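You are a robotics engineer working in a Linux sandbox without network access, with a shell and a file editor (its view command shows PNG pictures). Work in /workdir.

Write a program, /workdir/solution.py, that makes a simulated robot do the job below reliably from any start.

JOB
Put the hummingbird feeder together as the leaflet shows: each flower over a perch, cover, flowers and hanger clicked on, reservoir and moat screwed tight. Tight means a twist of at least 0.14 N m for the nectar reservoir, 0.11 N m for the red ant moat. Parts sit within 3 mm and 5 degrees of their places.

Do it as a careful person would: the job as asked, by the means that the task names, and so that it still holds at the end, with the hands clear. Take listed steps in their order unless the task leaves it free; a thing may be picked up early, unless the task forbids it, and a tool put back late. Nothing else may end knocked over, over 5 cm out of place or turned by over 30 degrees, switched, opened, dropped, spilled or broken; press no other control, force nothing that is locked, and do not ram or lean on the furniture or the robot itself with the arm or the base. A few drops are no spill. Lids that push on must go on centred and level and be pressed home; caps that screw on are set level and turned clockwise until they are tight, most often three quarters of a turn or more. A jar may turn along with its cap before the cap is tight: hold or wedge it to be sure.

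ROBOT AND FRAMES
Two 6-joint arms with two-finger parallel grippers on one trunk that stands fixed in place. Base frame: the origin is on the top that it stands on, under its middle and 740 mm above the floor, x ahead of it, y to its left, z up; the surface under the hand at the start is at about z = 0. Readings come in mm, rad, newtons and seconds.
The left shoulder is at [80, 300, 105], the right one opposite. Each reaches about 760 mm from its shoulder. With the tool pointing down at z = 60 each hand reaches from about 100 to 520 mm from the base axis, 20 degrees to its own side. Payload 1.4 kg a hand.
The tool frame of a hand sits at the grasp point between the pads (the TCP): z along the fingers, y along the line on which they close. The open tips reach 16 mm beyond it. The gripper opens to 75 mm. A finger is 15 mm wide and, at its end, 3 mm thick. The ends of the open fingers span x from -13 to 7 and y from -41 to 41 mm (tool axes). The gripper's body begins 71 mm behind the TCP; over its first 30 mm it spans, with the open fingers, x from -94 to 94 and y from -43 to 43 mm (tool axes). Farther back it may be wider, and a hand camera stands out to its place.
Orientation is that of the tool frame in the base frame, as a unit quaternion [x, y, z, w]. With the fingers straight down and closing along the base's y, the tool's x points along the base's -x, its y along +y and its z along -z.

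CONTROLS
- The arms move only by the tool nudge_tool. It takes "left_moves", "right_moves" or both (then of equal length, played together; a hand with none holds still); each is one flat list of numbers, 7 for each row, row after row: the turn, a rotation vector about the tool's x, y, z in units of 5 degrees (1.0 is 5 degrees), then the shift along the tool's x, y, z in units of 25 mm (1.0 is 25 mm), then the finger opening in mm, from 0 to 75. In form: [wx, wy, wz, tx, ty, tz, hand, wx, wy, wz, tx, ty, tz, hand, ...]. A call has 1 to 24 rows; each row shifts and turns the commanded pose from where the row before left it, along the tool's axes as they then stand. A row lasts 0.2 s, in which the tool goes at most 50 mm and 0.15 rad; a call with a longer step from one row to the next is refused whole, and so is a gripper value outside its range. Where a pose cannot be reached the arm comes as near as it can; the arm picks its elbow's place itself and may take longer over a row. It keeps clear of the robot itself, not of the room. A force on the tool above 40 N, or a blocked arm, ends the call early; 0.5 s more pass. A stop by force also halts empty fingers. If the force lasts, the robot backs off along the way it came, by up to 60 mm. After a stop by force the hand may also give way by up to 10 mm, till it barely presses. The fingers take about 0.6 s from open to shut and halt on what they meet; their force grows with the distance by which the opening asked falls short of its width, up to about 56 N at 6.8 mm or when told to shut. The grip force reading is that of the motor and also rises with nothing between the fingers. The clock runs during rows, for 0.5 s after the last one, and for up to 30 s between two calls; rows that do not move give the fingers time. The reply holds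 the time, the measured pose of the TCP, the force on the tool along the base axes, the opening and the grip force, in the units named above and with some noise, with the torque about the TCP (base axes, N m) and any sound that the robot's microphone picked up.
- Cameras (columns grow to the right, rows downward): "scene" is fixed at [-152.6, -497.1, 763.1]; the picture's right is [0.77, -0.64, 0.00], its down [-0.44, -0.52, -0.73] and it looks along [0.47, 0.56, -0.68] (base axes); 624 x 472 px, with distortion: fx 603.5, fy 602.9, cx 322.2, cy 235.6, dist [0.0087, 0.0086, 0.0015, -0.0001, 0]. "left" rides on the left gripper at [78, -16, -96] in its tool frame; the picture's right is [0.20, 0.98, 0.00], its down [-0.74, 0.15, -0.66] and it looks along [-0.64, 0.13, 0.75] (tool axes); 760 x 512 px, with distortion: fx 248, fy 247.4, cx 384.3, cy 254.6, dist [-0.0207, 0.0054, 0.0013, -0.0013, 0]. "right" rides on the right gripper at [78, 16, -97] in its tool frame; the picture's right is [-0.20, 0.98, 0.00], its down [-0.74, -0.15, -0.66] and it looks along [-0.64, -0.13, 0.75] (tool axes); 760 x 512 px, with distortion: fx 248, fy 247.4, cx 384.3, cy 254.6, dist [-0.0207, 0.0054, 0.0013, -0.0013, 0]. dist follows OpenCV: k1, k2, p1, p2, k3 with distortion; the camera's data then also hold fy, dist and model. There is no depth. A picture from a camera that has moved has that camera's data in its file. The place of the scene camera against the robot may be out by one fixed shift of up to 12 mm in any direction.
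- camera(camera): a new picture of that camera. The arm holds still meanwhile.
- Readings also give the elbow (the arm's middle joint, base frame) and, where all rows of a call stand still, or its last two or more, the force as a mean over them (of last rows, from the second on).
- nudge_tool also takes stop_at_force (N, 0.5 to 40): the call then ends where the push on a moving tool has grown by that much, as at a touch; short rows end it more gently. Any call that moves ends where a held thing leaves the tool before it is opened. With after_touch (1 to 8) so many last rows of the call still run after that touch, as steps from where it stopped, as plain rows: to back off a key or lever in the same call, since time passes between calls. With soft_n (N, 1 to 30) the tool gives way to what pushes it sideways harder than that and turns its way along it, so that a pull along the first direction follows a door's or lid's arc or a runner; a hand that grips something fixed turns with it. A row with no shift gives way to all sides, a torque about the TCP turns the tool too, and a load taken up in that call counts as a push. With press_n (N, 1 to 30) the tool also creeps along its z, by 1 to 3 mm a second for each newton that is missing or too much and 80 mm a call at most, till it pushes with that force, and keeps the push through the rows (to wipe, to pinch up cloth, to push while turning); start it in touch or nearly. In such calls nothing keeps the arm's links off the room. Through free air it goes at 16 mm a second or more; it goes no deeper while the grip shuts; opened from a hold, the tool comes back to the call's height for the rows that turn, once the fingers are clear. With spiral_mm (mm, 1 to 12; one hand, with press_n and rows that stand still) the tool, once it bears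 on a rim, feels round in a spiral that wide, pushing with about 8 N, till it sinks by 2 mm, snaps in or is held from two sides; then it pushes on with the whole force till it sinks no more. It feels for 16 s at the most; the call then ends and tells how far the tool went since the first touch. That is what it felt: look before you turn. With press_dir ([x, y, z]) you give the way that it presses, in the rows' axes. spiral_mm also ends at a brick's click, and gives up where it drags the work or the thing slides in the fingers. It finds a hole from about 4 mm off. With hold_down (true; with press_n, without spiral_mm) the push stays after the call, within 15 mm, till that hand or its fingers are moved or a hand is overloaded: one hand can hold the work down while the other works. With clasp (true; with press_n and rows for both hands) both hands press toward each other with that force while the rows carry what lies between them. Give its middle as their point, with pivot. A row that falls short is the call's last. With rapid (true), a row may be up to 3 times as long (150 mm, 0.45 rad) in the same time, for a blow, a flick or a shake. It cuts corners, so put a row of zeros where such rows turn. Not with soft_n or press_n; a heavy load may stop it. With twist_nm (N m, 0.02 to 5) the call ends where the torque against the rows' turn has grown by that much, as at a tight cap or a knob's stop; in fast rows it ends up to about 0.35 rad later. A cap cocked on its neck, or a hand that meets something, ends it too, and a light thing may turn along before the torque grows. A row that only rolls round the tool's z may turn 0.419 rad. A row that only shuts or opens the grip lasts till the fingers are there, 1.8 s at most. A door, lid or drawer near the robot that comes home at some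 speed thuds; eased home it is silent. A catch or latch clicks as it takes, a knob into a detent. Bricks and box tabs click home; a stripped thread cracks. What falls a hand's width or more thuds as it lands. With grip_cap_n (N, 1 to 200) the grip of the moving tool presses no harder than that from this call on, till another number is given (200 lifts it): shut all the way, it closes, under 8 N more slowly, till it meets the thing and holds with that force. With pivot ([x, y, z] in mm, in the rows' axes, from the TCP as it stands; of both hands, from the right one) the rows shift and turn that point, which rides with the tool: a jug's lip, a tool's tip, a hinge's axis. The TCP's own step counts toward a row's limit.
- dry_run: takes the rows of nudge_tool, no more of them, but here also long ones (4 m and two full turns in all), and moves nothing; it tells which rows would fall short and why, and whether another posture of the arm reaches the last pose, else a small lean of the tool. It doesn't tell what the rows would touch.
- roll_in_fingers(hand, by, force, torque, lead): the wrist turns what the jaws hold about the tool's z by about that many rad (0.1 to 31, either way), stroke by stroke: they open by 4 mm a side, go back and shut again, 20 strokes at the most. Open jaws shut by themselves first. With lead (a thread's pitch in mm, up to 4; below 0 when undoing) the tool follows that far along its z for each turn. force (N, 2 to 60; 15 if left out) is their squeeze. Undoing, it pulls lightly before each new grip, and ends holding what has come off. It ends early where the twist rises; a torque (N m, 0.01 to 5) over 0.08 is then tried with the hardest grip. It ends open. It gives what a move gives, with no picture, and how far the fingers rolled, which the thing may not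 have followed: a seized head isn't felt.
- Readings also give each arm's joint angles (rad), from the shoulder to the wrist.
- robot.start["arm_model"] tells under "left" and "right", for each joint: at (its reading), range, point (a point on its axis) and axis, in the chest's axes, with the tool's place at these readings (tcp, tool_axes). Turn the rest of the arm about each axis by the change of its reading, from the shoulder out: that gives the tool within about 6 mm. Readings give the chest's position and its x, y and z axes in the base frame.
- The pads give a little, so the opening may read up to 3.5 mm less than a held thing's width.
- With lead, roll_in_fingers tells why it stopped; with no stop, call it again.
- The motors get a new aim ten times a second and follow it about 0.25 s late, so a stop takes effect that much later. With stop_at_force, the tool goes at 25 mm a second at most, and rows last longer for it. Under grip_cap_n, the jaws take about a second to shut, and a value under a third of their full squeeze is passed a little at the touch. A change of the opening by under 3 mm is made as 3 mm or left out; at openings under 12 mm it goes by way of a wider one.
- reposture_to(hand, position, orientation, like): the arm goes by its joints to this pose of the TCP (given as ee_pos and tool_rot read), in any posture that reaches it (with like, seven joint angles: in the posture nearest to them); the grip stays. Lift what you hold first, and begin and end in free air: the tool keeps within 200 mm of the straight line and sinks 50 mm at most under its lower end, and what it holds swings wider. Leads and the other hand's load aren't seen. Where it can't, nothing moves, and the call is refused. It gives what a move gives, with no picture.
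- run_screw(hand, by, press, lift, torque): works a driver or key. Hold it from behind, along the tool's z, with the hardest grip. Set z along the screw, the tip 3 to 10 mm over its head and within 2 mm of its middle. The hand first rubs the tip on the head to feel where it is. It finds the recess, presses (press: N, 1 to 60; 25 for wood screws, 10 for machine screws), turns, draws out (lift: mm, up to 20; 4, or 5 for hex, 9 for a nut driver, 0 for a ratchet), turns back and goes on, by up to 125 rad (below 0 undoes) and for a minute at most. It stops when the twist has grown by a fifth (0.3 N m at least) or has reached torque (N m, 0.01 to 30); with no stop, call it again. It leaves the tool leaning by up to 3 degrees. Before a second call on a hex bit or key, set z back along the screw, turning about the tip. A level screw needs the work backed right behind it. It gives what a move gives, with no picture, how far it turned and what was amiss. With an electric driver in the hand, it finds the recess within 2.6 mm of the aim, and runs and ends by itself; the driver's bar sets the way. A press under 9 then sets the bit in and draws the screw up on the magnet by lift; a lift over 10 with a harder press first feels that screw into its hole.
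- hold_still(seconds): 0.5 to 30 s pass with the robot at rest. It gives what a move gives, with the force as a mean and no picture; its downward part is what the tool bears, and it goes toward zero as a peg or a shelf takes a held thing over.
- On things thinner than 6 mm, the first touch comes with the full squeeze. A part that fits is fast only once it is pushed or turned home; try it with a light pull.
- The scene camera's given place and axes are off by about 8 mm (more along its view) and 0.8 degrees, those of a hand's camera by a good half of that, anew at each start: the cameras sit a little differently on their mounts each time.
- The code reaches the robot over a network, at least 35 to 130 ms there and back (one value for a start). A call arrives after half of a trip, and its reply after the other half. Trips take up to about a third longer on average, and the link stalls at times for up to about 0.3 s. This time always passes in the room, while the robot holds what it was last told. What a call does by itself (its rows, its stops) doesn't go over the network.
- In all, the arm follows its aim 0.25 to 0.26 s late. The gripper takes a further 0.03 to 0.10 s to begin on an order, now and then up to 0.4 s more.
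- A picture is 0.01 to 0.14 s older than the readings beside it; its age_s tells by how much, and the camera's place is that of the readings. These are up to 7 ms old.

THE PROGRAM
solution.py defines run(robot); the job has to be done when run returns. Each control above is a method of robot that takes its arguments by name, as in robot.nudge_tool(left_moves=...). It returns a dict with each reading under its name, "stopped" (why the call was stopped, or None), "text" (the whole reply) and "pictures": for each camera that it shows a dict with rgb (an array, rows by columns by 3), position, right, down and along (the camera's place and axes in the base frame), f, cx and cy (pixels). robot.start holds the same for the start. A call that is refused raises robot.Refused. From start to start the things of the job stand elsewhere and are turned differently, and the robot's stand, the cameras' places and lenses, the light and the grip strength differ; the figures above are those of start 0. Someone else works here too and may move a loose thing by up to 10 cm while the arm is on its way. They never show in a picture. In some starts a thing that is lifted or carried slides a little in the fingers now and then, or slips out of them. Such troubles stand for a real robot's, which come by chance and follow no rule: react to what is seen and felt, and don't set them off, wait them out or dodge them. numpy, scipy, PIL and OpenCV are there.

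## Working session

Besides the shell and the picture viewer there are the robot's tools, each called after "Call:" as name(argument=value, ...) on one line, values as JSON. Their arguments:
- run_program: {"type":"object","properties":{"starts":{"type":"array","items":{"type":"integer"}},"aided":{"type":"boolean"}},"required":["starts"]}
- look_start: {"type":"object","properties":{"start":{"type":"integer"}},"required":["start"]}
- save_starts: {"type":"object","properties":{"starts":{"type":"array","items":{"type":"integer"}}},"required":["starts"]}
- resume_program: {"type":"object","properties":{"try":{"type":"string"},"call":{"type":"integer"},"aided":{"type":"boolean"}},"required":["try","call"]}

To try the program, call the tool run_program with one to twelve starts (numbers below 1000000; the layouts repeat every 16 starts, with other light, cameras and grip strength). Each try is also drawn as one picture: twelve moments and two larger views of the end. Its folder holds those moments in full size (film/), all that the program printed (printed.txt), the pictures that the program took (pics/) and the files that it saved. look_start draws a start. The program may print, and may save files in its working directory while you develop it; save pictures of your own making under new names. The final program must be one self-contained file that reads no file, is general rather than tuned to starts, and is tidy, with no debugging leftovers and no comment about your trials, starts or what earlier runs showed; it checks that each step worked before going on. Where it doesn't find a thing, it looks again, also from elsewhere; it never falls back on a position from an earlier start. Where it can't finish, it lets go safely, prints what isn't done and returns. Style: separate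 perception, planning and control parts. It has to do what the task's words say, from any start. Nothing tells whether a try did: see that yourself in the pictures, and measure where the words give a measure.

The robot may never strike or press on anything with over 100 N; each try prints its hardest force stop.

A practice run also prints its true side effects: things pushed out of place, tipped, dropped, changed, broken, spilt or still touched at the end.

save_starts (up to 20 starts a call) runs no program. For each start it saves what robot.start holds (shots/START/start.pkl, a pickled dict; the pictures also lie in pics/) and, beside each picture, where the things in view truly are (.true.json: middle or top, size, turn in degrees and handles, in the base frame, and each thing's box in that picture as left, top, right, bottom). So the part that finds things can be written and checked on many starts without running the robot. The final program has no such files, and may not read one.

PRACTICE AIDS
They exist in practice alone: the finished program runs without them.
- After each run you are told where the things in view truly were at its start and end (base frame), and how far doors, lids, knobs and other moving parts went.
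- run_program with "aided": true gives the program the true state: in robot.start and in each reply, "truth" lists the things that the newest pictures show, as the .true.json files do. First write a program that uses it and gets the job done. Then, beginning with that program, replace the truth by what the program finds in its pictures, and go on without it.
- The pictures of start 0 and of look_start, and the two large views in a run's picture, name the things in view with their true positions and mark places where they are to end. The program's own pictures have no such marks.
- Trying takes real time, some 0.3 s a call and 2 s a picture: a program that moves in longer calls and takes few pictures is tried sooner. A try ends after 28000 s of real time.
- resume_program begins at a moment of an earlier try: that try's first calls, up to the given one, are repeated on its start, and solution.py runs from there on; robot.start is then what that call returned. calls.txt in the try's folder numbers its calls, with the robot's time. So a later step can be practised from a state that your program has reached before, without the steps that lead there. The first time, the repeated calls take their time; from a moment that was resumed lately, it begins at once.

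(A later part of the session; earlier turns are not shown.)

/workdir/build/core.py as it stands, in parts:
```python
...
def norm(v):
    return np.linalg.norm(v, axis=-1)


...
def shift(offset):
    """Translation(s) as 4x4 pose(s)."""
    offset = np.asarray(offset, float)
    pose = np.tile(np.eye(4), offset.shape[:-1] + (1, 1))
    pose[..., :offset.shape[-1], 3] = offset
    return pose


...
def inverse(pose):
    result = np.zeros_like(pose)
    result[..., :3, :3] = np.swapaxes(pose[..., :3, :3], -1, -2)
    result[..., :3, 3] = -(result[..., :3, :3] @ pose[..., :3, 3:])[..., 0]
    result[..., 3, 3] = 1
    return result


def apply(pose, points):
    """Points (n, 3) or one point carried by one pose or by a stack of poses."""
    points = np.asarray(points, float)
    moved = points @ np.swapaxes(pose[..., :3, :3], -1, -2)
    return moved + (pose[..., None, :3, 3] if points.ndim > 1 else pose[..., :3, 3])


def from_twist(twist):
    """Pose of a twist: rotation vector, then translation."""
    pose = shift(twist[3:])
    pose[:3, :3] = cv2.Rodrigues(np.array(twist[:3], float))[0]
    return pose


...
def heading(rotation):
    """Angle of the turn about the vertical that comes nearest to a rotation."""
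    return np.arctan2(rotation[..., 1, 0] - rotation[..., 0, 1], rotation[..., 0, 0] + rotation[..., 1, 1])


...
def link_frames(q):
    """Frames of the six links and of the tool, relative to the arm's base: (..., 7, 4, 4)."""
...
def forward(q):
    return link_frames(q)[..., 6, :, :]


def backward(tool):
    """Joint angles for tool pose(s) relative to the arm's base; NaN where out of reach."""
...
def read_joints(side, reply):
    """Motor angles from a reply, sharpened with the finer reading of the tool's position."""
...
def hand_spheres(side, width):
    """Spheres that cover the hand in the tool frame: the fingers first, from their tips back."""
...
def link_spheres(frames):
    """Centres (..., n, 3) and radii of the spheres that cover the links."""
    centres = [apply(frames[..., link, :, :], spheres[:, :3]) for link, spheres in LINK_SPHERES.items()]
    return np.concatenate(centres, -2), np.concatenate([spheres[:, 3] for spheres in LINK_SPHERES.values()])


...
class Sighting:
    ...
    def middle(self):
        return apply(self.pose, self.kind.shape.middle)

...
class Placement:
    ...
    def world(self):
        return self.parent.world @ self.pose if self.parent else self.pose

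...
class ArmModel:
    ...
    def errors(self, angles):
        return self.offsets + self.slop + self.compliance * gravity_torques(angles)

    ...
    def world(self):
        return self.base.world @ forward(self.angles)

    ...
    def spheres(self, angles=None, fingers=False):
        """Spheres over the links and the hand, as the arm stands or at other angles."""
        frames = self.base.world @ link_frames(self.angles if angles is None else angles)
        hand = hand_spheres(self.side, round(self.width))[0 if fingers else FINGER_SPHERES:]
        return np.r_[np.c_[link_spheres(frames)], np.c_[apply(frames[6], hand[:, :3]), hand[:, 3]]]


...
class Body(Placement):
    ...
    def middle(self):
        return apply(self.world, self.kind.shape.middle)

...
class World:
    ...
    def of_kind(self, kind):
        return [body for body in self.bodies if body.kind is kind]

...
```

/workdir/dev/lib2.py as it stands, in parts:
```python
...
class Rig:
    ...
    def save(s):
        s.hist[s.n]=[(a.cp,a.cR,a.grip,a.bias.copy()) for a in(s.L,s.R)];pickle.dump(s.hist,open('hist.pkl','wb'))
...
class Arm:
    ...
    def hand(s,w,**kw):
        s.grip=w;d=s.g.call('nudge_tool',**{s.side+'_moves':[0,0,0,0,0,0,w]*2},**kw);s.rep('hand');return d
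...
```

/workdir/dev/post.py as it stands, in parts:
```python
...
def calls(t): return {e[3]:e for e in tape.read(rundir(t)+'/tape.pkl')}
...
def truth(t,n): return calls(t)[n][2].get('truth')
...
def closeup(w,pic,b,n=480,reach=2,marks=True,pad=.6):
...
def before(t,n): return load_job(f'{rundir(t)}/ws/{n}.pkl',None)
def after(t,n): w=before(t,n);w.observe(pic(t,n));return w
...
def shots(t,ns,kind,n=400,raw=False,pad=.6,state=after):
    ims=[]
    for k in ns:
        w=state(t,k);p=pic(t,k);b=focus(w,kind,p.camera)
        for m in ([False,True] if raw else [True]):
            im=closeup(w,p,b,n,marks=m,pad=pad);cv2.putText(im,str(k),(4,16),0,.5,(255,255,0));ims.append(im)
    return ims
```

```bash
cd /workdir; cat dev/lg.sh; bash dev/lg.sh 057_start76 612 660 | cut -c1-190; echo; bash dev/lg.sh 057_start73 618 655 | cut -c1-190
```

```text
#!/bin/bash
# lg.sh try from to : log without rows, loose things and travel lines
awk -v a=${2:-0} -v b=${3:-99999} '$1>=a && $1<=b' $( [ -d /workdir/runs/$1 ] && echo /workdir/runs/$1 || echo /workdir/runs/$1* )/log.txt | grep -v '^ *[0-9]* *[0-9]* *\. ' | grep -v 'travel() -> True\|approach(\|close() ->\|let_go\|take(\|look_at_part\|place() ->' | sed -E 's/ (lea|dry|flo|per|res|moa|han|cov|baf|bas)[0-9]*( |$)/ /g; s/ (lea|dry|flo|per|res|moa|han|cov|baf|bas)[0-9]*( |$)/ /g; s/ (lea|dry|flo|per|res|moa|han|cov|baf|bas)[0-9]*( |$)/ /g; s/ [a-z]{3}F( |$)/ /g; s/ [a-z]{3}F( |$)/ /g; s/ [a-z]{3}F( |$)/ /g; s/ basF\[[^]]*\]//; s/ +/ /g; s/ [0-9.]+s( |$)/ /; s/^ ?([0-9]+) [0-9]+/\1/; s/\. / /g; s/\.\]/]/g; s/\[ /[/g' | cut -c1-170
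619 LOOK right perF! moaF~[1 0.3 0.3] floF! 
621 LOOK right moaF~[0.9 0 -0 ] 
621 == CK a moat
621 examine(moat moat@[294 -11 190]) -> True 
621 == CK a moat
621 == CK a hanger
621 pick() -> [right tilt29 at[159 112 22] c2.2 b[] gNone] 
623 LOOK right 
628 SETBACK the fingers missed the hanger
628 PRINT Trying again: the fingers missed the hanger.
628 == CK a hanger
631 LOOK right 
631 pick() -> [right tilt29 at[159 112 22] c3.8 b[] gNone] 
633 LOOK right 
637 SETBACK the fingers missed the hanger
637 PRINT Trying again: the fingers missed the hanger.
637 == CK a hanger
640 LOOK right 
640 pick() -> [right tilt15 at[167 114 25] c5.1 b[] gNone] 
642 LOOK right 
648 LOOK right hanH[2.8 0.6 1.3]
648 set_down(hanger@[154 123 50] [right tilt15 at[135 111 25] c3.1 b[] gNone])
651 LOOK right hanH[-1.2 0.5 1.4] 
658 LOOK right covF 
658 pick() -> [left tilt33 at[141 116 21] c1.4 b[] gNone] 

623 LOOK right moaF-~[0.5 1 -0.6] 
625 LOOK right moaF~[0.2 0.1 -0.6] 
625 == CK a moat
625 examine(moat moat@[296 87 189]) -> True 
625 == CK a moat
625 == CK a hanger
625 pick() -> [left tilt49 at[594 450 20] c9.4 b[] gNone] 
628 LOOK left 
633 SETBACK the fingers missed the hanger
633 PRINT Trying again: the fingers missed the hanger.
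633 == CK a hanger
636 LOOK left 
636 pick() -> [left tilt32 at[598 448 24] c9.6 b[] gNone] 
639 LOOK left 
645 LOOK left hanH[3.2 -2.9 1.7]
645 set_down(hanger@[629 430 47] [left tilt32 at[257 -103 25] c4.0 b[] gNone])
650 LOOK left hanH[-1.7 0.7 0.4]
```

```bash
cd /workdir; awk '$1>=621&&$1<=648' runs/057_start76/log.txt | grep "  \. " | cut -c1-120; awk '$1>=626&&$1<=645' runs/057_start73/log.txt | grep "  \. " | cut -c1-120; dev/pp <<'E'
ims=[]
for t,ns in (('057_start76',(623,631,633,642,648)),('057_start73',(628,636,639,645,650))):
    ims.append(np.hstack(shots(t,ns,HANGER,340,pad=.8)))
    for n in ns: print(t,n,[(x['centre'],x['tilt'],x['yaw']) for x in truth(t,n) if x['name']=='hanger'],[(b.middle.round(1),round(np.arccos(b.world[2,2])/DEG)) for b in after(t,n).of_kind(HANGER)])
import PIL.Image as I
I.fromarray(np.vstack(ims)).save('/tmp/a.png')
E
```

```text
 622   1386      . r 23r F[-0.2  0.   1.7] Tz-0.05 w33.1 z65.4
 624   1387     . r 4r F[ 0.4 -3.5 -0.1] Tz-0.03 w33.1 z68.5
 625   1389     . r 7r F[0.3 0.7 0.1] Tz-0.02 w33.1 z43.6
 626   1390     . r 6r F[-0.1  0.   0.2] Tz-0.01 w33.1 z42.9
 627   1390     . r 6r F[ 0.1 -0.8  1.4] Tz0.02 w33.1 z42.7
 628   1393     . r 3r F[-0.5 -2.4  1.7] Tz-0.01 w0.0 z41.7
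 629   1394    . r 3r F[-0.3  1.4  0.2] Tz0.00 w19.9 z42.5
 630   1397    . r 8r F[-0.2  4.9  0.1] Tz0.04 w19.9 z86.0
 632   1400      . r 5r F[-0.3  1.6 -0.1] Tz0.00 w34.0 z65.9
 634   1402     . r 7r F[-0.1  0.9  0.5] Tz0.01 w34.0 z42.5
 635   1403     . r 6r F[-0.7 -0.1  1.3] Tz-0.01 w34.0 z42.0
 636   1404     . r 6r F[-0.1 -0.5  1. ] Tz-0.02 w34.0 z41.7
 637   1406     . r 3r F[-1.4  2.6  3.7] Tz-0.04 w0.0 z41.2
 638   1408    . r 3r F[-0.9  1.   0.2] Tz0.00 w19.9 z41.7
 639   1411    . r 8r F[ 0.4  3.5 -0.1] Tz0.00 w19.9 z87.3
 641   1417      . r 15r F[ 0.   2.3 -0.2] Tz-0.06 w34.0 z68.9
 643   1420     . r 7r F[ 0.2 -0.8  1.3] Tz0.01 w34.0 z30.2
 644   1421     . r 3r F[ 0.1 -0.4  1. ] Tz0.00 w34.0 z28.3
 645   1422     . r 3r F[0.5 2.2 0. ] Tz0.02 w34.0 z28.8
 646   1424     . r 3r F[2.  3.  1.1] Tz0.02 w16.8 z28.7
 647   1426    . r 7r F[-0.4 -0.7 -0.8] Tz0.00 w16.8 z69.6
 626   1385      . r 19r F[1.1 0.1 1.3] Tz-0.03 w75.0 z187.2
 627   1390      . l 16r F[-4.1 -2.2 -0.4] Tz0.01 w47.6 z47.6
 629   1392     . l 6r F[ 5.   1.8 -0.2] Tz-0.02 w47.6 z50.2
 630   1395     . l 7r F[0.8 0.  2.1] Tz-0.04 w47.6 z15.1
 631   1396     . l 3r F[-2.  -0.1  0.8] Tz-0.03 w47.6 z12.3
 632   1397     . l 3r F[0.  1.3 1.5] Tz-0.05 w47.6 z8.4
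 633   1400     . l 3r F[ 1.  -0.2  0.8] Tz0.02 w0.0 z7.3
 634   1402    . l 3r F[-2.3 -0.7  0.4] Tz-0.02 w20.0 z7.4
 635   1404    . l 8r F[ 1.1  0.2 -0.3] Tz-0.02 w20.0 z50.0
 637   1411      . l 20r F[-1.8 -0.4  0.6] Tz-0.06 w46.0 z164.2
 638   1415      . l 19r F[-2.1 -0.6  0.2] Tz-0.06 w46.0 z51.3
 640   1417     . l 3r F[2.2 0.9 1.1] Tz-0.04 w46.0 z51.5
 641   1419     . l 7r F[-2.6 -1.3  0.5] Tz0.04 w46.0 z9.6
 642   1420     . l 3r F[-1.1 -0.1 -0.3] Tz0.04 w46.0 z11.1
 643   1422     . l 3r F[ 0.6 -0.3 -0.2] Tz0.03 w28.5 z12.1
 644   1425    . l 7r F[ 2.6  0.9 -2.2] Tz-0.01 w28.5 z50.1
057_start76 623 [([142.0, 116.0, 8.0], 101, -120.0)] [(array([149.5, 120. ,   8.9]), 101)]
057_start76 631 [([143.0, 117.0, 8.0], 101, -119.0)] [(array([149.6, 120.2,   8.9]), 101)]
057_start76 633 [([143.0, 117.0, 8.0], 101, -119.0)] [(array([149.6, 120.2,   8.9]), 101)]
057_start76 642 [([145.0, 119.0, 8.0], 101, -118.0)] [(array([152.5, 122.6,   8.9]), 101)]
057_start76 648 [([145.0, 119.0, 49.0], 101, -118.0)] [(array([153.8, 123.3,  50.4]), 101)]
057_start73 628 [([620.0, 431.0, 8.0], 101, 54.0)] [(array([619.6, 432.2,   8.9]), 101)]
057_start73 636 [([620.0, 431.0, 8.0], 101, 54.0)] [(array([625.4, 430.6,   8.9]), 101)]
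057_start73 639 [([620.0, 431.0, 8.0], 101, 54.0)] [(array([627.9, 431.9,   8.9]), 101)]
057_start73 645 [([619.0, 430.0, 45.0], 102, 52.0)] [(array([629. , 430.4,  46.8]), 101)]
057_start73 650 [([285.0, -105.0, 44.0], 102, 89.0)] [(array([ 290.6, -101. ,   44.5]), 101)]
```

View /tmp/a.png

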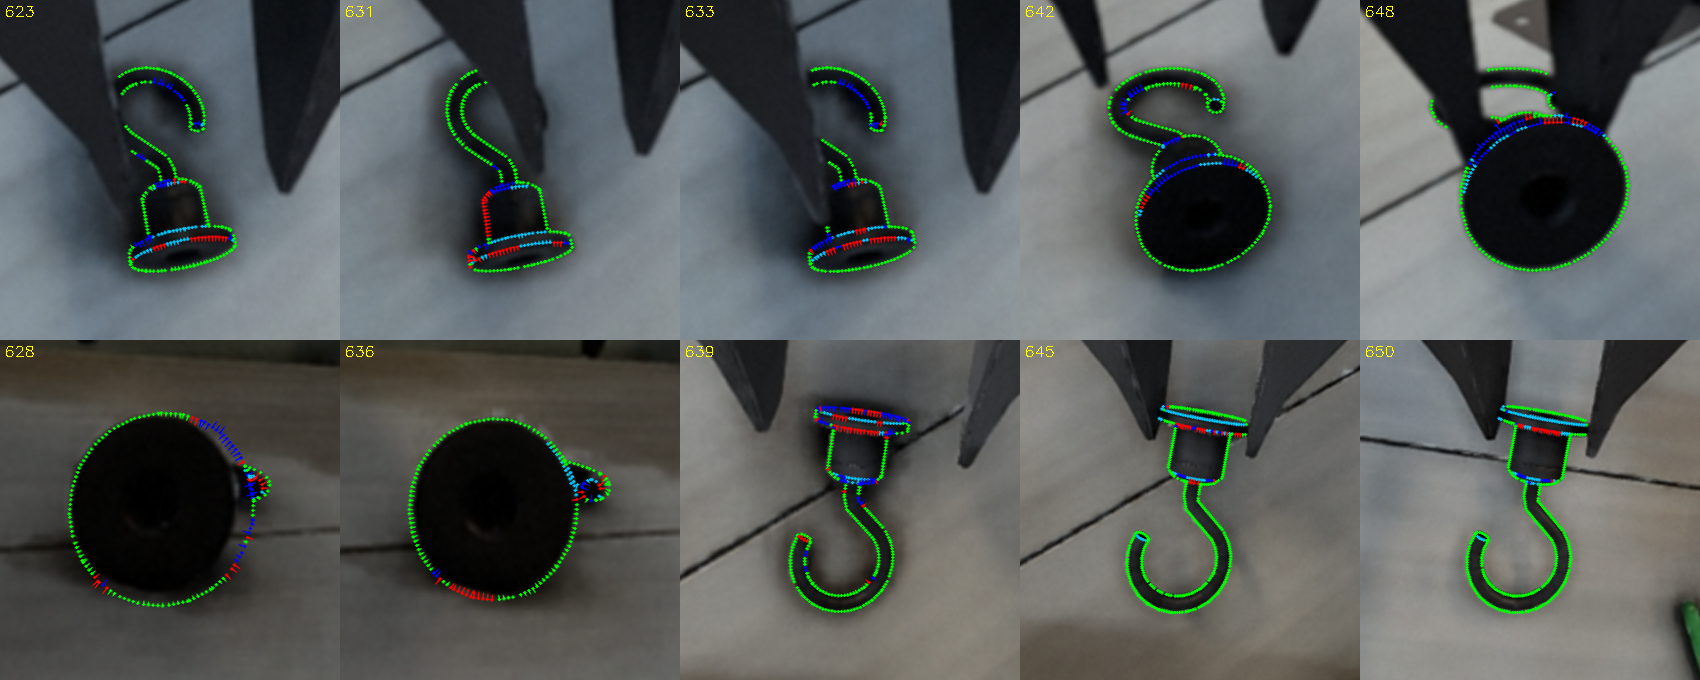

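```bash
cd /workdir; dev/pp <<'E'
t='057_start76';C=calls(t)
for n in (625,626,627):
    print(n,[l for l in C[n][2]['text'].split('\n') if not l.startswith(('left_','right_','chest','clock'))])
    print(read_joints('right',C[n][2])/DEG)
w=before(t,631);m=w.arms['right'];q=read_joints('right',C[627][2]);q=q+m.errors(q)
fr=m.base.world@link_frames(q);L,r=link_spheres(fr);hand=hand_spheres('right',34)
cen=np.r_[L,apply(fr[6],hand[:,:3])];rad=np.r_[r,hand[:,3]]
for name,S in (('pole',POLE_SPHERES),('other',w.arms['left'].spheres(fingers=True))):
    D=cdist(cen,S[:,:3])-rad[:,None]-S[:,3];i,j=np.unravel_index(D.argmin(),D.shape);print(name,D.min(),i,len(L),cen[i],rad[i],j,S[j])
print({k:len(v) for k,v in LINK_SPHERES.items()})
import re
for d in sorted(glob.glob('/workdir/runs/057*')):
    t=os.path.basename(d);c=calls(t)
    for n in sorted(c):
        if c[n][0]=='camera' or 'text' not in c[n][2]: continue
        for l in c[n][2]['text'].split('\n'):
            if 'leant' in l or 'meet' in l or 'touch' in l and 'first touch' not in l or 'short' in l: print(t,n,l[:200])
E
```

```text
625 ["right hand out of reach, approached as far as the arm can: row 3 (row 3: the arm would meet the robot's body; short by 2.0 mm and 0.0 rad)", "right joints allow a turn about the tool's z of: [0.524, -1.047]"]
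[ 93.3  38.8  80.1  60.3  29.3 -58.7]
626 ["right hand out of reach, approached as far as the arm can: row 1 (row 1: the arm would meet the robot's body; short by 3.0 mm and 0.0 rad)", "right joints allow a turn about the tool's z of: [0.524, -1.047]"]
[ 93.2  38.8  80.3  59.8  29.3 -58.7]
627 ["right hand out of reach, approached as far as the arm can: row 1 (row 1: the arm would meet the robot's body; short by 3.0 mm and 0.0 rad)", "right joints allow a turn about the tool's z of: [0.524, -1.047]"]
[ 93.3  38.9  80.3  59.7  29.3 -58.7]
pole 65.58683753692888 17 29 [ 48.2  28.8 298.5] 35.0 7 [-71.5   0.  268.8  26. ]
other 40.24149785481232 25 29 [ 40.8 191.4 165.4] 39.0 5 [ 57.2 304.3 181.4  36. ]
{0: 4, 1: 8, 2: 11, 3: 4, 5: 2}
057_start76 625 right hand out of reach, approached as far as the arm can: row 3 (row 3: the arm would meet the robot's body; short by 2.0 mm and 0.0 rad)
057_start76 626 right hand out of reach, approached as far as the arm can: row 1 (row 1: the arm would meet the robot's body; short by 3.0 mm and 0.0 rad)
057_start76 627 right hand out of reach, approached as far as the arm can: row 1 (row 1: the arm would meet the robot's body; short by 3.0 mm and 0.0 rad)
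057_start76 634 right hand out of reach, approached as far as the arm can: row 4 (row 4: the arm would meet the robot's body; short by 7.0 mm and 0.0 rad)
057_start76 635 right hand out of reach, approached as far as the arm can: row 1 (row 1: the arm would meet the robot's body; short by 4.0 mm and 0.0 rad)
057_start76 636 right hand out of reach, approached as far as the arm can: row 1 (row 1: the arm would meet the robot's body; short by 4.0 mm and 0.0 rad)
```

```bash
cd /workdir; awk '$1>=183&&$1<=205' runs/057_start65/log.txt | cut -c1-150;  awk '$1>=345&&$1<=372' runs/057_start59/log.txt | cut -c1-150
```

```text
 183    390     . l 7r F[-2.1  0.7 16.8] Tz0.03 w14.7 z29.5
 184    392    . l 4r F[-0.4 -2.8  5.2] Tz0.04 w14.7 z31.7
 184    392  let_go(32)
 185    393     . l 3r F[-1.1  2.9 -0.3] Tz0.01 w31.7 z31.5
 186    395     . l 8r F[ 0.6  0.4 -1.4] Tz0.01 w31.7 z74.7
 187    395   LOOK left 0.7s flo3 res4 covF flo4 perF perF~[ 0.7 -0.9 0.1]
 187    395 == CK a perch
 187    395 examine(perch perch@[220. -47.  14.]) -> True 0.0s
 187    395 == CK a perch
 187    395 pick() -> [left tilt10 at[206. 216.  21.] c2.1 b[] gNone] 0.7s
 187    395 pick() -> [left tilt20 at[266. 461.  20.] c2.2 b[] gNone] 0.2s
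 187    395 pick() -> [left tilt10 at[206. 216.  21.] c2.1 b[] gNone] 0.6s
 187    395 take(perch@[194. 208.  10.] [left tilt10 at[206. 216.  21.] c2.1 b[] gNone])
 187    395  approach(perch@[194. 208.  10.] [left tilt10 at[206. 216.  21.] c2.1 b[] gNone])
 188    402      . l 18r F[ 1.2 -1.9  0.3] Tz-0.03 w31.7 z80.8
 189    406      . l 17r F[0.7 0.  0.3] Tz-0.03 w31.7 z51.3
 189    406   travel() -> True 0.1s
 190    406   LOOK left 0.5s lea flo2 per3 basF[-0.9 0.9 -0.2] per6 covF dry3
 191    408     . l 6r F[-0.1  1.7  0.7] Tz-0.01 w31.7 z19.5
 192    411     . l 3r F[ 1.  -0.6 -0.5] Tz-0.08 w0.0 z19.1
 192    411   SETBACK the fingers missed the perch
 192    411 PRINT Trying again: the fingers missed the perch.
 192    411 == CK a perch
 192    411 let_go(20.00)
 193    412    . l 3r F[ 1.2 -0.1 -1.4] Tz-0.01 w20.0 z19.2
 194    414    . l 8r F[-0.7  0.  -2. ] Tz0.01 w20.0 z64.5
 195    414  LOOK left 1.2s lea flo2 per3 basF[-0.9 0.9 -0.2] per6 covF dry3 perF
 195    414 pick() -> [left tilt20 at[184. 216.  21.] c2.2 b[] gNone] 1.4s
 195    414 pick() -> [left tilt20 at[266. 462.  20.] c2.2 b[] gNone] 0.2s
 195    414 pick() -> [left tilt20 at[266. 462.  20.] c2.2 b[] gNone] 0.2s
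 195    414 take(perch@[256. 474.   9.] [left tilt20 at[266. 462.  20.] c2.2 b[] gNone])
 195    414  approach(perch@[256. 474.   9.] [left tilt20 at[266. 462.  20.] c2.2 b[] gNone])
 196    421      . l 17r F[-1.7 -0.9 -1.3] Tz-0.01 w32.0 z55.1
 197    425      . l 16r F[1.2 0.5 0.5] Tz-0.03 w32.0 z53.5
 197    425   travel() -> True 0.0s
 198    425   LOOK left 0.2s per6
 199    427     . l 6r F[-2.3 -1.   0. ] Tz0.04 w32.0 z20.3
 200    429     . l 3r F[-1.1 -1.4 -0.8] Tz0.00 w32.0 z22.0
 201    430     . l 3r F[ 0.7 -0.2  0.3] Tz0.05 w32.0 z21.1
 202    432     . l 3r F[0.4 0.5 1.9] Tz0.02 w14.6 z20.6
 202    432  close() ->  0.0s
 203    434    . l 7r F[ 0.6 -0.1 -1.3] Tz0.00 w14.6 z53.9
 204    434  LOOK left 0.1s perH[-5.1 -0.6 0.8]
 204    434 place() -> [left tilt20 at[344.  81.  24.] c1.7 b[] g0] 0.0s
 204    434 put_on(perch perch@[255. 474.  43.] [left tilt20 at[344.  81.  24.] c1.7 b[] g0])
 205    439     . l 20r F[-0.1  2.2 -0.9] Tz0.04 w14.6 z59.8
 205    439  travel() -> True 0.1s
 345    765     . r 7r F[1.5 1.3 8.2] Tz0.04 w26.4 z65.9 HEARD snap
 346    767    . r 4r F[2.8 2.1 1.3] Tz-0.03 w26.4 z69.4
 346    767  let_go(42)
 347    768     . r 3r F[ 2.1  0.8 -0.4] Tz0.04 w42.4 z69.6
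 348    771     . r 8r F[-0.2  0.2 -1.6] Tz-0.04 w42.4 z114.9
 349    771   LOOK right 0.6s lea dry17 floF covF perF perF floF floF~[ 1.2 -0.7 -0.4]
 349    771 == CK a flower
 349    771 examine(flower flower@[335.  45.  40.]) -> True 0.0s
 349    771 == CK a flower
 349    771 pick() -> [right tilt56 at[ 738. -222.   29.] c7.7 b[] gNone] 1.0s
 349    771 take(flower@[ 748. -221.   11.] [right tilt56 at[ 738. -222.   29.] c7.7 b[] gNone])
 349    771  approach(flower@[ 748. -221.   11.] [right tilt56 at[ 738. -222.   29.] c7.7 b[] gNone])
 350    777      . r 18r F[-2.5  0.4  1.3] Tz-0.03 w42.4 z80.3
 350    777   travel() -> True 0.0s
 351    777   LOOK right 0.3s lea flo21 moa21
 352    778     . r 3r F[-3.5 -0.9  0.5] Tz-0.01 w42.4 z81.4
 353    780     . r 7r F[-0.2 -0.5  0.6] Tz0.02 w42.4 z49.7
 354    780   LOOK right 0.2s flo20 moa20
 355    782     . r 3r F[ 0.3 -0.7  1. ] Tz0.09 w42.4 z46.8
 356    784     . r 3r F[-4.4 -0.8  2. ] Tz0.04 w9.0 z52.5
 356    784   SETBACK the fingers missed the flower
 356    784 PRINT Trying again: the fingers missed the flower.
 356    784 == CK a flower
 356    784 let_go(29.00)
 357    786    . r 3r F[-6.1 -0.9  0.6] Tz0.01 w29.0 z44.3
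 358    788    . r 8r F[6.1 1.1 0. ] Tz-0.07 w29.0 z80.2
 359    788  LOOK right 0.3s lea dry17 flo20 moa20
 359    788 pick() -> [right tilt53 at[ 736. -218.   27.] c6.6 b[] gNone] 0.8s
 359    788 take(flower@[ 744. -216.   11.] [right tilt53 at[ 736. -218.   27.] c6.6 b[] gNone])
 359    788  approach(flower@[ 744. -216.   11.] [right tilt53 at[ 736. -218.   27.] c6.6 b[] gNone])
 360    792      . r 13r F[-6.1  0.3  0. ] Tz0.04 w42.0 z82.4
 360    792   travel() -> True 0.0s
 361    792   LOOK right 0.2s lea flo21 moa21
 362    794     . r 3r F[ 2.  -0.4  0.9] Tz-0.06 w42.0 z74.3
 363    796     . r 7r F[ 0.  -0.5 -0.1] Tz0.04 w42.0 z50.2
 364    796   LOOK right 0.2s lea flo21 moa21
 365    798     . r 4r F[-6.9 -1.4 -0.1] Tz0.02 w42.0 z41.1
 366    799     . r 4r F[-0.6 -0.6 -1.1] Tz0.02 w42.0 z45.4
 367    801     . r 3r F[-3.7  0.1 -0.1] Tz-0.02 w26.6 z50.6
 367    801  close() ->  0.0s
 368    803    . r 7r F[ 6.   1.3 -0.6] Tz0.00 w26.6 z72.0
 369    803  LOOK right 0.3s lea dry17 floH-[-11.6 -12. -10.6] moa21
 369    803 place() -> [right tilt54 at[307. 197.  32.] c2.1 b[] gNone] 0.3s
 369    803 set_down(flower@[ 720. -221.   31.] [right tilt54 at[307. 197.  32.] c2.1 b[] gNone])
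 370    809     . r 15r F[4.3 2.7 1. ] Tz0.03 w26.5 z131.2
 371    812     . r 14r F[0.7 3.3 0.7] Tz0.03 w26.5 z87.7
 371    812  travel() -> True 1.4s
 372    812  LOOK right 0.4s lea floH-[ -1.1 -5.5 -11.9] covF perF floF
```

```bash
cd /workdir; dev/pp <<'E'
np.set_printoptions(precision=2)
t='057_start59';C=calls(t)
P=None
for n in range(350,369):
    e=C[n]
    if e[0]=='camera': print(n,'look',[(x['centre'],x['tilt']) for x in truth(t,n) if 'flower' in x['name'] and x['centre'][0]>600]);continue
    rows=np.reshape(e[1]['right_moves'],(-1,7));q=read_joints('right',e[2])
    M=np.eye(4)
    for r in rows: M=M@from_twist(r[:6]*ROW_UNITS)
    if P is not None:
        want=backward(P@M);print(n,'asked dq',(want-q0)/DEG,'got',(q-q0)/DEG,'asked dp',((P@M)-P)[:3,3],'got',(forward(q)-P)[:3,3],'q',q/DEG,{k:v for k,v in e[1].items() if 'moves' not in k})
    P,q0=forward(q),q
    for l in e[2]['text'].split('\n'):
        if not l.startswith(('left_','right_','chest','clock')) and 'allow' not in l: print('    ',l[:200])
t='057_start65'
for n in (187,190,195,198):
    print(n,[(x['centre'],x['yaw']) for x in truth(t,n) if 'perch' in x['name'] and 150<x['centre'][1]<300],[(b.middle.round(1),round(heading(b.world)/DEG)) for b in after(t,n).of_kind(PERCH) if 150<b.middle[1]<300])
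import PIL.Image as I
ims=[]
for n in (190,195):
    w=after(t,n);b=[b for b in w.of_kind(PERCH) if 150<b.middle[1]<300][0];ims.append(closeup(w,pic(t,n),b,500,pad=1))
I.fromarray(np.hstack(ims)).save('/tmp/a.png')
E
```

```text
351 look [([760.0, -203.0, 11.0], 0)]
352 asked dq [-0.19  0.63 -0.56 -1.09 -0.09 -1.21] got [-0.24  0.57 -0.67 -0.61 -0.29 -0.8 ] asked dp [ 5.11 -2.08  1.27] got [ 4.06 -1.95  1.07] q [  6.5   52.48  59.43   7.4  -13.52 -38.27] {}
353 asked dq [ 0.69  7.17 -5.86 -0.92  1.35  1.28] got [ 0.57  7.38 -6.2  -1.73  0.42  0.45] asked dp [ 15.47   6.95 -34.98] got [ 18.52   8.05 -31.72] q [  7.06  59.86  53.23   5.67 -13.1  -37.82] {}
354 look [([760.0, -203.0, 11.0], 0)]
355 asked dq [ 0.09  0.19 -0.31  1.71  0.01 -0.01] got [ 0.1   0.22 -0.35  0.91  0.    0.11] asked dp [-3.72  0.63 -5.56] got [-1.61  1.04 -2.93] q [  7.16  60.08  52.87   6.59 -13.1  -37.7 ] {}
356 asked dq [-0. -0.  0. -0.  0.  0.] got [ 0.12 -0.02 -0.08 -1.39  0.39 -0.17] asked dp [-0. -0.  0.] got [3.87 0.73 5.64] q [  7.28  60.06  52.8    5.2  -12.71 -37.87] {'grip_cap_n': 40}
357 asked dq [-0. -0.  0. -0.  0.  0.] got [ 0.01  0.15 -0.09  2.07 -0.    0.06] asked dp [-0. -0.  0.] got [-5.2  -0.52 -8.11] q [  7.29  60.21  52.7    7.27 -12.71 -37.81] {}
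358 asked dq [-0.42 -6.85  3.06  4.53 -0.69 -0.9 ] got [-0.48 -6.27  2.89  4.31 -0.28 -0.29] asked dp [-16.32  -5.58  40.78] got [-15.34  -7.04  36.  ] q [  6.81  53.94  55.59  11.58 -12.99 -38.1 ] {}
359 look [([754.0, -199.0, 11.0], 0)]
360 asked dq [-1.91  4.13 -9.36  6.45  0.92 34.51] got [-1.79  3.54 -9.05  6.61  0.39 33.69] asked dp [ 0.26 -1.24 -2.03] got [-1.23  0.96  2.02] q [  5.02  57.48  46.54  18.19 -12.6   -4.41] {}
361 look [([754.0, -199.0, 11.0], 0)]
362 asked dq [-0.16  0.21  0.7  -0.85 -0.95 -0.93] got [-0.2   0.33  0.56  0.03 -0.22 -0.12] asked dp [ 0.07  0.11 -4.81] got [-1.71 -1.91 -7.99] q [  4.83  57.81  47.1   18.22 -12.83  -4.53] {}
363 asked dq [ 0.65  7.62 -8.06  0.29  1.12  0.88] got [ 0.6   8.08 -9.28  0.06  0.34  0.23] asked dp [ 16.62   6.76 -28.71] got [ 19.99   8.15 -24.11] q [  5.42  65.89  37.82  18.29 -12.49  -4.29] {}
364 look [([754.0, -199.0, 11.0], 0)]
365 asked dq [ 0.23  0.42  0.52 -1.03 -0.    0.  ] got [ 0.2   0.36  0.67 -0.01  0.06 -0.  ] asked dp [ 0.59  2.9  -5.66] got [-2.57  1.98 -9.21] q [  5.62  66.25  38.49  18.28 -12.43  -4.3 ] {}
366 asked dq [ 0.05  0.06 -0.8  -0.71 -0.01  0.01] got [ 0.01  0.26 -0.8  -0.46  0.   -0.  ] asked dp [4.19 1.05 7.51] got [3.35 0.45 4.39] q [  5.63  66.51  37.69  17.82 -12.43  -4.3 ] {}
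367 asked dq [ 0. -0.  0. -0. -0.  0.] got [ 0.03 -0.12  0.   -1.2   0.12 -0.  ] asked dp [0. 0. 0.] got [3.5  0.38 5.17] q [  5.66  66.39  37.69  16.62 -12.31  -4.3 ] {'grip_cap_n': 40}
368 asked dq [-0.56 -8.56  8.92  0.42 -0.95 -0.9 ] got [-0.38 -8.11  9.19  1.18 -0.16 -0.12] asked dp [-20.09  -6.63  31.05] got [-23.13  -6.43  21.33] q [  5.28  58.28  46.88  17.79 -12.47  -4.42] {}
187 [([197.0, 209.0, 10.0], -141.0)] [(array([194.2, 208. ,   9.5]), -140)]
190 [([197.0, 209.0, 10.0], -141.0)] [(array([194.2, 208. ,   9.5]), -140)]
195 [([177.0, 229.0, 10.0], 133.0)] [(array([174.2, 227.8,   9.5]), 134)]
198 [([177.0, 229.0, 10.0], 133.0)] [(array([174.2, 227.8,   9.5]), 134)]
```

View /tmp/a.png

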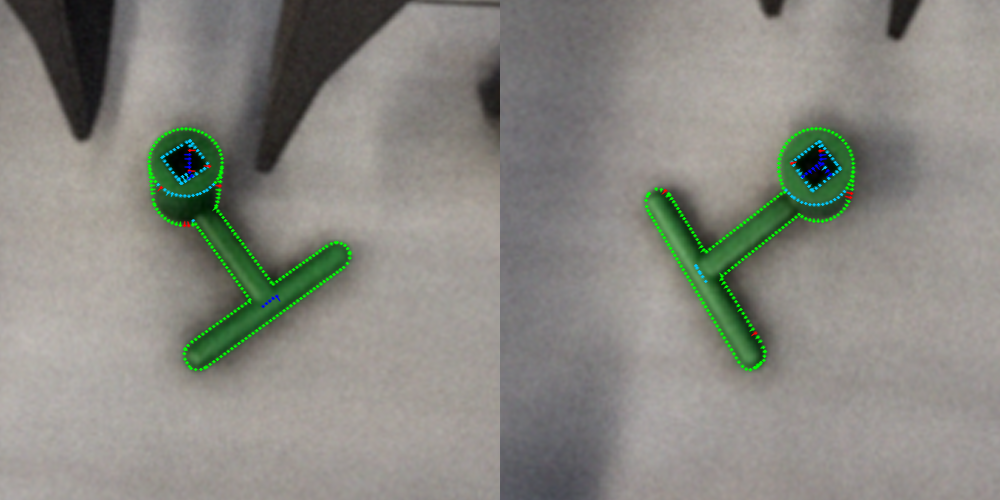

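```bash
cd /workdir; dev/pp <<'E'
np.set_printoptions(precision=2)
R=[]
for d in sorted(glob.glob('/workdir/runs/05[67]*')):
    t=os.path.basename(d);C=calls(t);last=C[0][2]
    for n in sorted(C)[1:]:
        e=C[n]
        if e[0]=='camera': continue
        if 'grip_cap_n' in e[1]:
            s='left' if 'left_moves' in e[1] else 'right';q0,q=read_joints(s,last),read_joints(s,e[2]);T=forward(q)
            R.append((np.arccos(-T[2,2].clip(-1,1))/DEG,q[2]/DEG,*(q-q0)/DEG,*(T-forward(q0))[:3,3],e[2][s+'_grip_width'],e[1]['grip_cap_n'],int(t[-2:]),n))
        last=e[2]
R=np.array(R);np.save('/tmp/R.npy',R)
for a,b in ((0,5),(5,15),(15,25),(25,35),(35,45),(45,52),(52,90)):
    m=(R[:,0]>=a)&(R[:,0]<b)&(R[:,11]<45);print(a,b,m.sum(),'dq mean',R[m,2:8].mean(0),'sd',R[m,2:8].std(0),'dz',R[m,10].mean().round(2),R[m,10].std().round(2))
for r in R[R[:,0]>45]: print(r)
E
```

```text
0 5 146 dq mean [-0.02  0.05  0.02 -0.06  0.    0.01] sd [0.11 0.14 0.2  0.16 0.1  0.12] dz -0.32 0.64
5 15 87 dq mean [ 0.02  0.03 -0.   -0.07  0.01  0.02] sd [0.11 0.16 0.2  0.15 0.12 0.11] dz -0.08 0.78
15 25 48 dq mean [-0.    0.09 -0.   -0.04 -0.07 -0.03] sd [0.11 0.18 0.18 0.21 0.22 0.11] dz -0.19 0.77
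25 35 64 dq mean [ 0.02  0.03  0.01 -0.08 -0.    0.01] sd [0.1  0.16 0.23 0.18 0.14 0.13] dz 0.04 0.66
35 45 16 dq mean [ 0.   -0.02  0.03 -0.17  0.01  0.05] sd [0.06 0.16 0.37 0.3  0.07 0.07] dz 0.28 1.39
45 52 5 dq mean [ 0.04  0.09 -0.04 -0.15 -0.   -0.08] sd [0.04 0.1  0.11 0.12 0.17 0.06] dz -0.27 0.54
52 90 7 dq mean [ 0.02 -0.12  0.01 -0.63 -0.01  0.01] sd [0.06 0.2  0.35 0.75 0.27 0.09] dz 3.5 4.05
[ 48.79  77.3    0.01   0.15  -0.07  -0.09   0.28  -0.12  -0.62  -0.39  -0.51   0.    30.    53.   203.  ]
[ 45.3   70.31   0.1   -0.08   0.03   0.18  -0.21  -0.11   0.59   1.42   0.58  49.    22.    56.   897.  ]
[ 45.06  74.83   0.04   0.12  -0.04   0.13  -0.51  -0.51   1.33   0.74   0.14  48.8   22.    56.   920.  ]
[ 46.19  74.72  -0.01  -0.09   0.23  -0.5    0.     0.46   0.36  -0.7   -0.32  49.5   22.    56.   932.  ]
[ 45.81  75.19  -0.08  -0.04   0.02   0.24  -0.41  -0.4    0.08   0.88   0.61  48.8   22.    56.   943.  ]
[ 46.7   75.2   -0.09   0.55  -0.87   1.22  -0.28  -0.51  -0.33   0.77   0.71  49.5   22.    56.   954.  ]
[ 58.83  39.97  -0.08  -0.49  -0.02  -0.81  -0.12   0.12   2.88  -0.18   8.52   0.7   40.    59.   357.  ]
[ 68.11  51.51  -0.01  -0.34   0.27  -1.5   -0.57   0.     2.58   2.     7.33   7.4   40.    59.   367.  ]
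[ 47.15  49.61   0.08   0.03   0.02  -0.39  -0.12  -0.06   1.31   1.13   0.57  26.4   40.    62.   403.  ]
[ 56.38  49.78   0.     0.14  -0.68   0.57   0.    -0.     0.51   0.08   1.77   6.7   25.    62.   556.  ]
[ 62.69  52.8    0.12  -0.02  -0.08  -1.39   0.39  -0.17   3.87   0.73   5.64   9.    40.    59.   356.  ]
[ 60.08  37.69   0.03  -0.12   0.    -1.2    0.12  -0.     3.5    0.38   5.17  26.6   40.    59.   367.  ]
[ 53.91  50.91   0.01  -0.06  -0.2    0.01  -0.     0.     0.74   0.09   2.06  49.1   25.    59.   517.  ]
[ 45.6   65.89  -0.02   0.24  -0.22  -0.11  -0.23  -0.17   0.8    0.76  -1.07   0.    25.    73.   633.  ]
[ 60.38  52.88   0.01  -0.01   0.57  -0.23  -0.     0.12  -1.36  -0.01  -3.53  26.4   40.    75.   386.  ]
[ 54.13  51.38   0.03  -0.22   0.09  -0.12  -0.01  -0.06   0.33   0.32   2.17  48.    25.    75.   534.  ]
[ 47.03  65.06   0.02  -0.04   0.1   -0.12  -0.01   0.     0.05   0.23  -0.01  26.6   40.    78.   381.  ]
[ 47.04  50.59   0.09   0.05  -0.01  -0.06   0.06  -0.06   0.25   0.77  -0.31  26.2   40.    78.   423.  ]
[ 59.66  54.72   0.05  -0.01  -0.     0.17   0.1    0.    -0.47   0.27  -0.43   6.6   25.    78.   582.  ]
```

```bash
cd /workdir; dev/pp <<'E'
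ims=[]
for t,ns in (('057_start59',(351,354,364,369,372)),('057_start75',None)):
    if ns is None: ns=[n for n in range(378,396) if calls(t)[n][0]=='camera'][:5]
    row=[]
    for n in ns:
        w=after(t,n);b=max(w.of_kind(FLOWER),key=lambda b:(isinstance(b.parent,ArmModel),b.middle[0]))
        p=pic(t,n);im=closeup(w,p,b,340,pad=1.1);cv2.putText(im,str(n),(4,16),0,.5,(255,255,0));row.append(im)
        print(t,n,b.middle.round(1),round(np.arccos(b.world[2,2])/DEG),b.seen,[(x['centre'],x['tilt']) for x in truth(t,n) if 'flower' in x['name'] and norm(x['centre']-b.middle)<50],(inverse(w.arms['right'].world)@b.world@shift([0,0,18.5]))[:3,3].round(1))
    ims.append(np.hstack(row+[np.zeros_like(row[0])]*(5-len(row))))
import PIL.Image as I
I.fromarray(np.vstack(ims)).save('/tmp/a.png')
E
awk '$1>=369&&$1<=392' runs/057_start59/log.txt | cut -c1-150
```

```text
057_start59 351 [ 748.6 -220.6   10.9] 0 True [([760.0, -203.0, 11.0], 0)] [19.5  6.4 50. ]
057_start59 354 [ 749.8 -220.1   10.8] 0 True [([760.0, -203.0, 11.0], 0)] [ 6.5  3.2 14.2]
057_start59 364 [ 743.1 -217.3   10.8] 0 True [([754.0, -199.0, 11.0], 0)] [ 4.9  2.4 15.6]
057_start59 369 [ 719.7 -220.6   31.2] 2 False [([738.0, -201.0, 42.0], 1)] [ 8.4 -0.  10.9]
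057_start59 372 [297.2 186.2  41.9] 1 False [([305.0, 199.0, 54.0], 2)] [ 8.4 -0.  10.9]
057_start75 380 [ 751.4 -215.    10.8] 0 True [([760.0, -203.0, 11.0], 0)] [16.   4.7 49.4]
057_start75 383 [ 752.  -215.1   10.8] 0 True [([760.0, -203.0, 11.0], 0)] [ 2.8  1.7 16.5]
057_start75 388 [ 734.8 -212.9   42.9] 5 True [([743.0, -200.0, 43.0], 5)] [-4.5  0.1 12.4]
057_start75 390 [354.9 158.6  46.7] 1 True [([357.0, 166.0, 48.0], 1)] [-4.8  0.  12.8]
 369    803  LOOK right 0.3s lea dry17 floH-[-11.6 -12. -10.6] moa21
 369    803 place() -> [right tilt54 at[307. 197.  32.] c2.1 b[] gNone] 0.3s
 369    803 set_down(flower@[ 720. -221.   31.] [right tilt54 at[307. 197.  32.] c2.1 b[] gNone])
 370    809     . r 15r F[4.3 2.7 1. ] Tz0.03 w26.5 z131.2
 371    812     . r 14r F[0.7 3.3 0.7] Tz0.03 w26.5 z87.7
 371    812  travel() -> True 1.4s
 372    812  LOOK right 0.4s lea floH-[ -1.1 -5.5 -11.9] covF perF floF
 373    815    . r 6r F[-1.8 -3.2  1. ] Tz-0.01 w26.5 z66.7
 374    816    . r 4r F[-0.7 -3.8 -0.7] Tz-0.03 w26.5 z65.0
 375    818    . r 4r F[-0.4 -1.7  0.6] Tz0.00 w26.5 z56.7
 376    819    . r 4r F[-0.5 -3.5  0.6] Tz-0.02 w26.5 z53.4
 377    821    . r 4r F[-0.1 -0.5  1.6] Tz0.02 w26.5 z51.2
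 378    822    . r 4r F[0.3 2.3 0.9] Tz0.00 w26.5 z50.5
 378    822  let_go(42)
 379    824     . r 3r F[1.  1.5 0. ] Tz0.02 w42.5 z50.4
 380    826     . r 8r F[ 0.7  0.9 -0.9] Tz0.03 w42.5 z93.7
 381    826   LOOK right 0.2s lea flo10 perF
 381    826 pick() -> [left tilt0 at[313. 203.  26.] c0.0 b[] gNone] 0.3s
 381    826 take(flower@[313. 203.  11.] [left tilt0 at[313. 203.  26.] c0.0 b[] gNone])
 381    826  approach(flower@[313. 203.  11.] [left tilt0 at[313. 203.  26.] c0.0 b[] gNone])
 382    832      . r 20r F[1.2 1.  0.7] Tz-0.05 w42.5 z191.4
 382    832   travel() -> True 1.2s
 383    836      . l 12r F[-0.2  0.3  0.7] Tz-0.01 w41.8 z55.6
 383    836   travel() -> True 0.8s
 384    836   LOOK left 0.3s lea flo7 perF
 385    838     . l 3r F[-2.4  0.7 -0.3] Tz0.03 w41.8 z55.1
 386    839     . l 6r F[0.5 0.1 1.2] Tz-0.02 w41.8 z23.7
 387    841     . l 3r F[-0.6 -0.3  2. ] Tz0.01 w26.2 z23.0
 387    841  close() ->  0.0s
 388    843    . l 6r F[-0.5 -0.1 -1.3] Tz0.00 w26.2 z55.7
 389    843  LOOK left 0.4s lea floH[4.2 0.4 1.2] perF
 389    843 place() -> [left tilt5 at[267. -24.  58.] c0.0 b[] g0] 0.0s
 389    843 put_on(flower flower@[316. 205.  44.] [left tilt5 at[267. -24.  58.] c0.0 b[] g0])
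 390    847     . l 13r F[0.2 0.2 0. ] Tz0.03 w26.2 z85.1
 390    847  travel() -> True 0.3s
 391    847  LOOK left 0.6s lea floF floH[-1.1 0.1 0.4] covF perF perF floF perF han14 floF
 392    850    . l 5r F[ 1.5 -1.7 -1.3] Tz0.00 w26.2 z70.9
```

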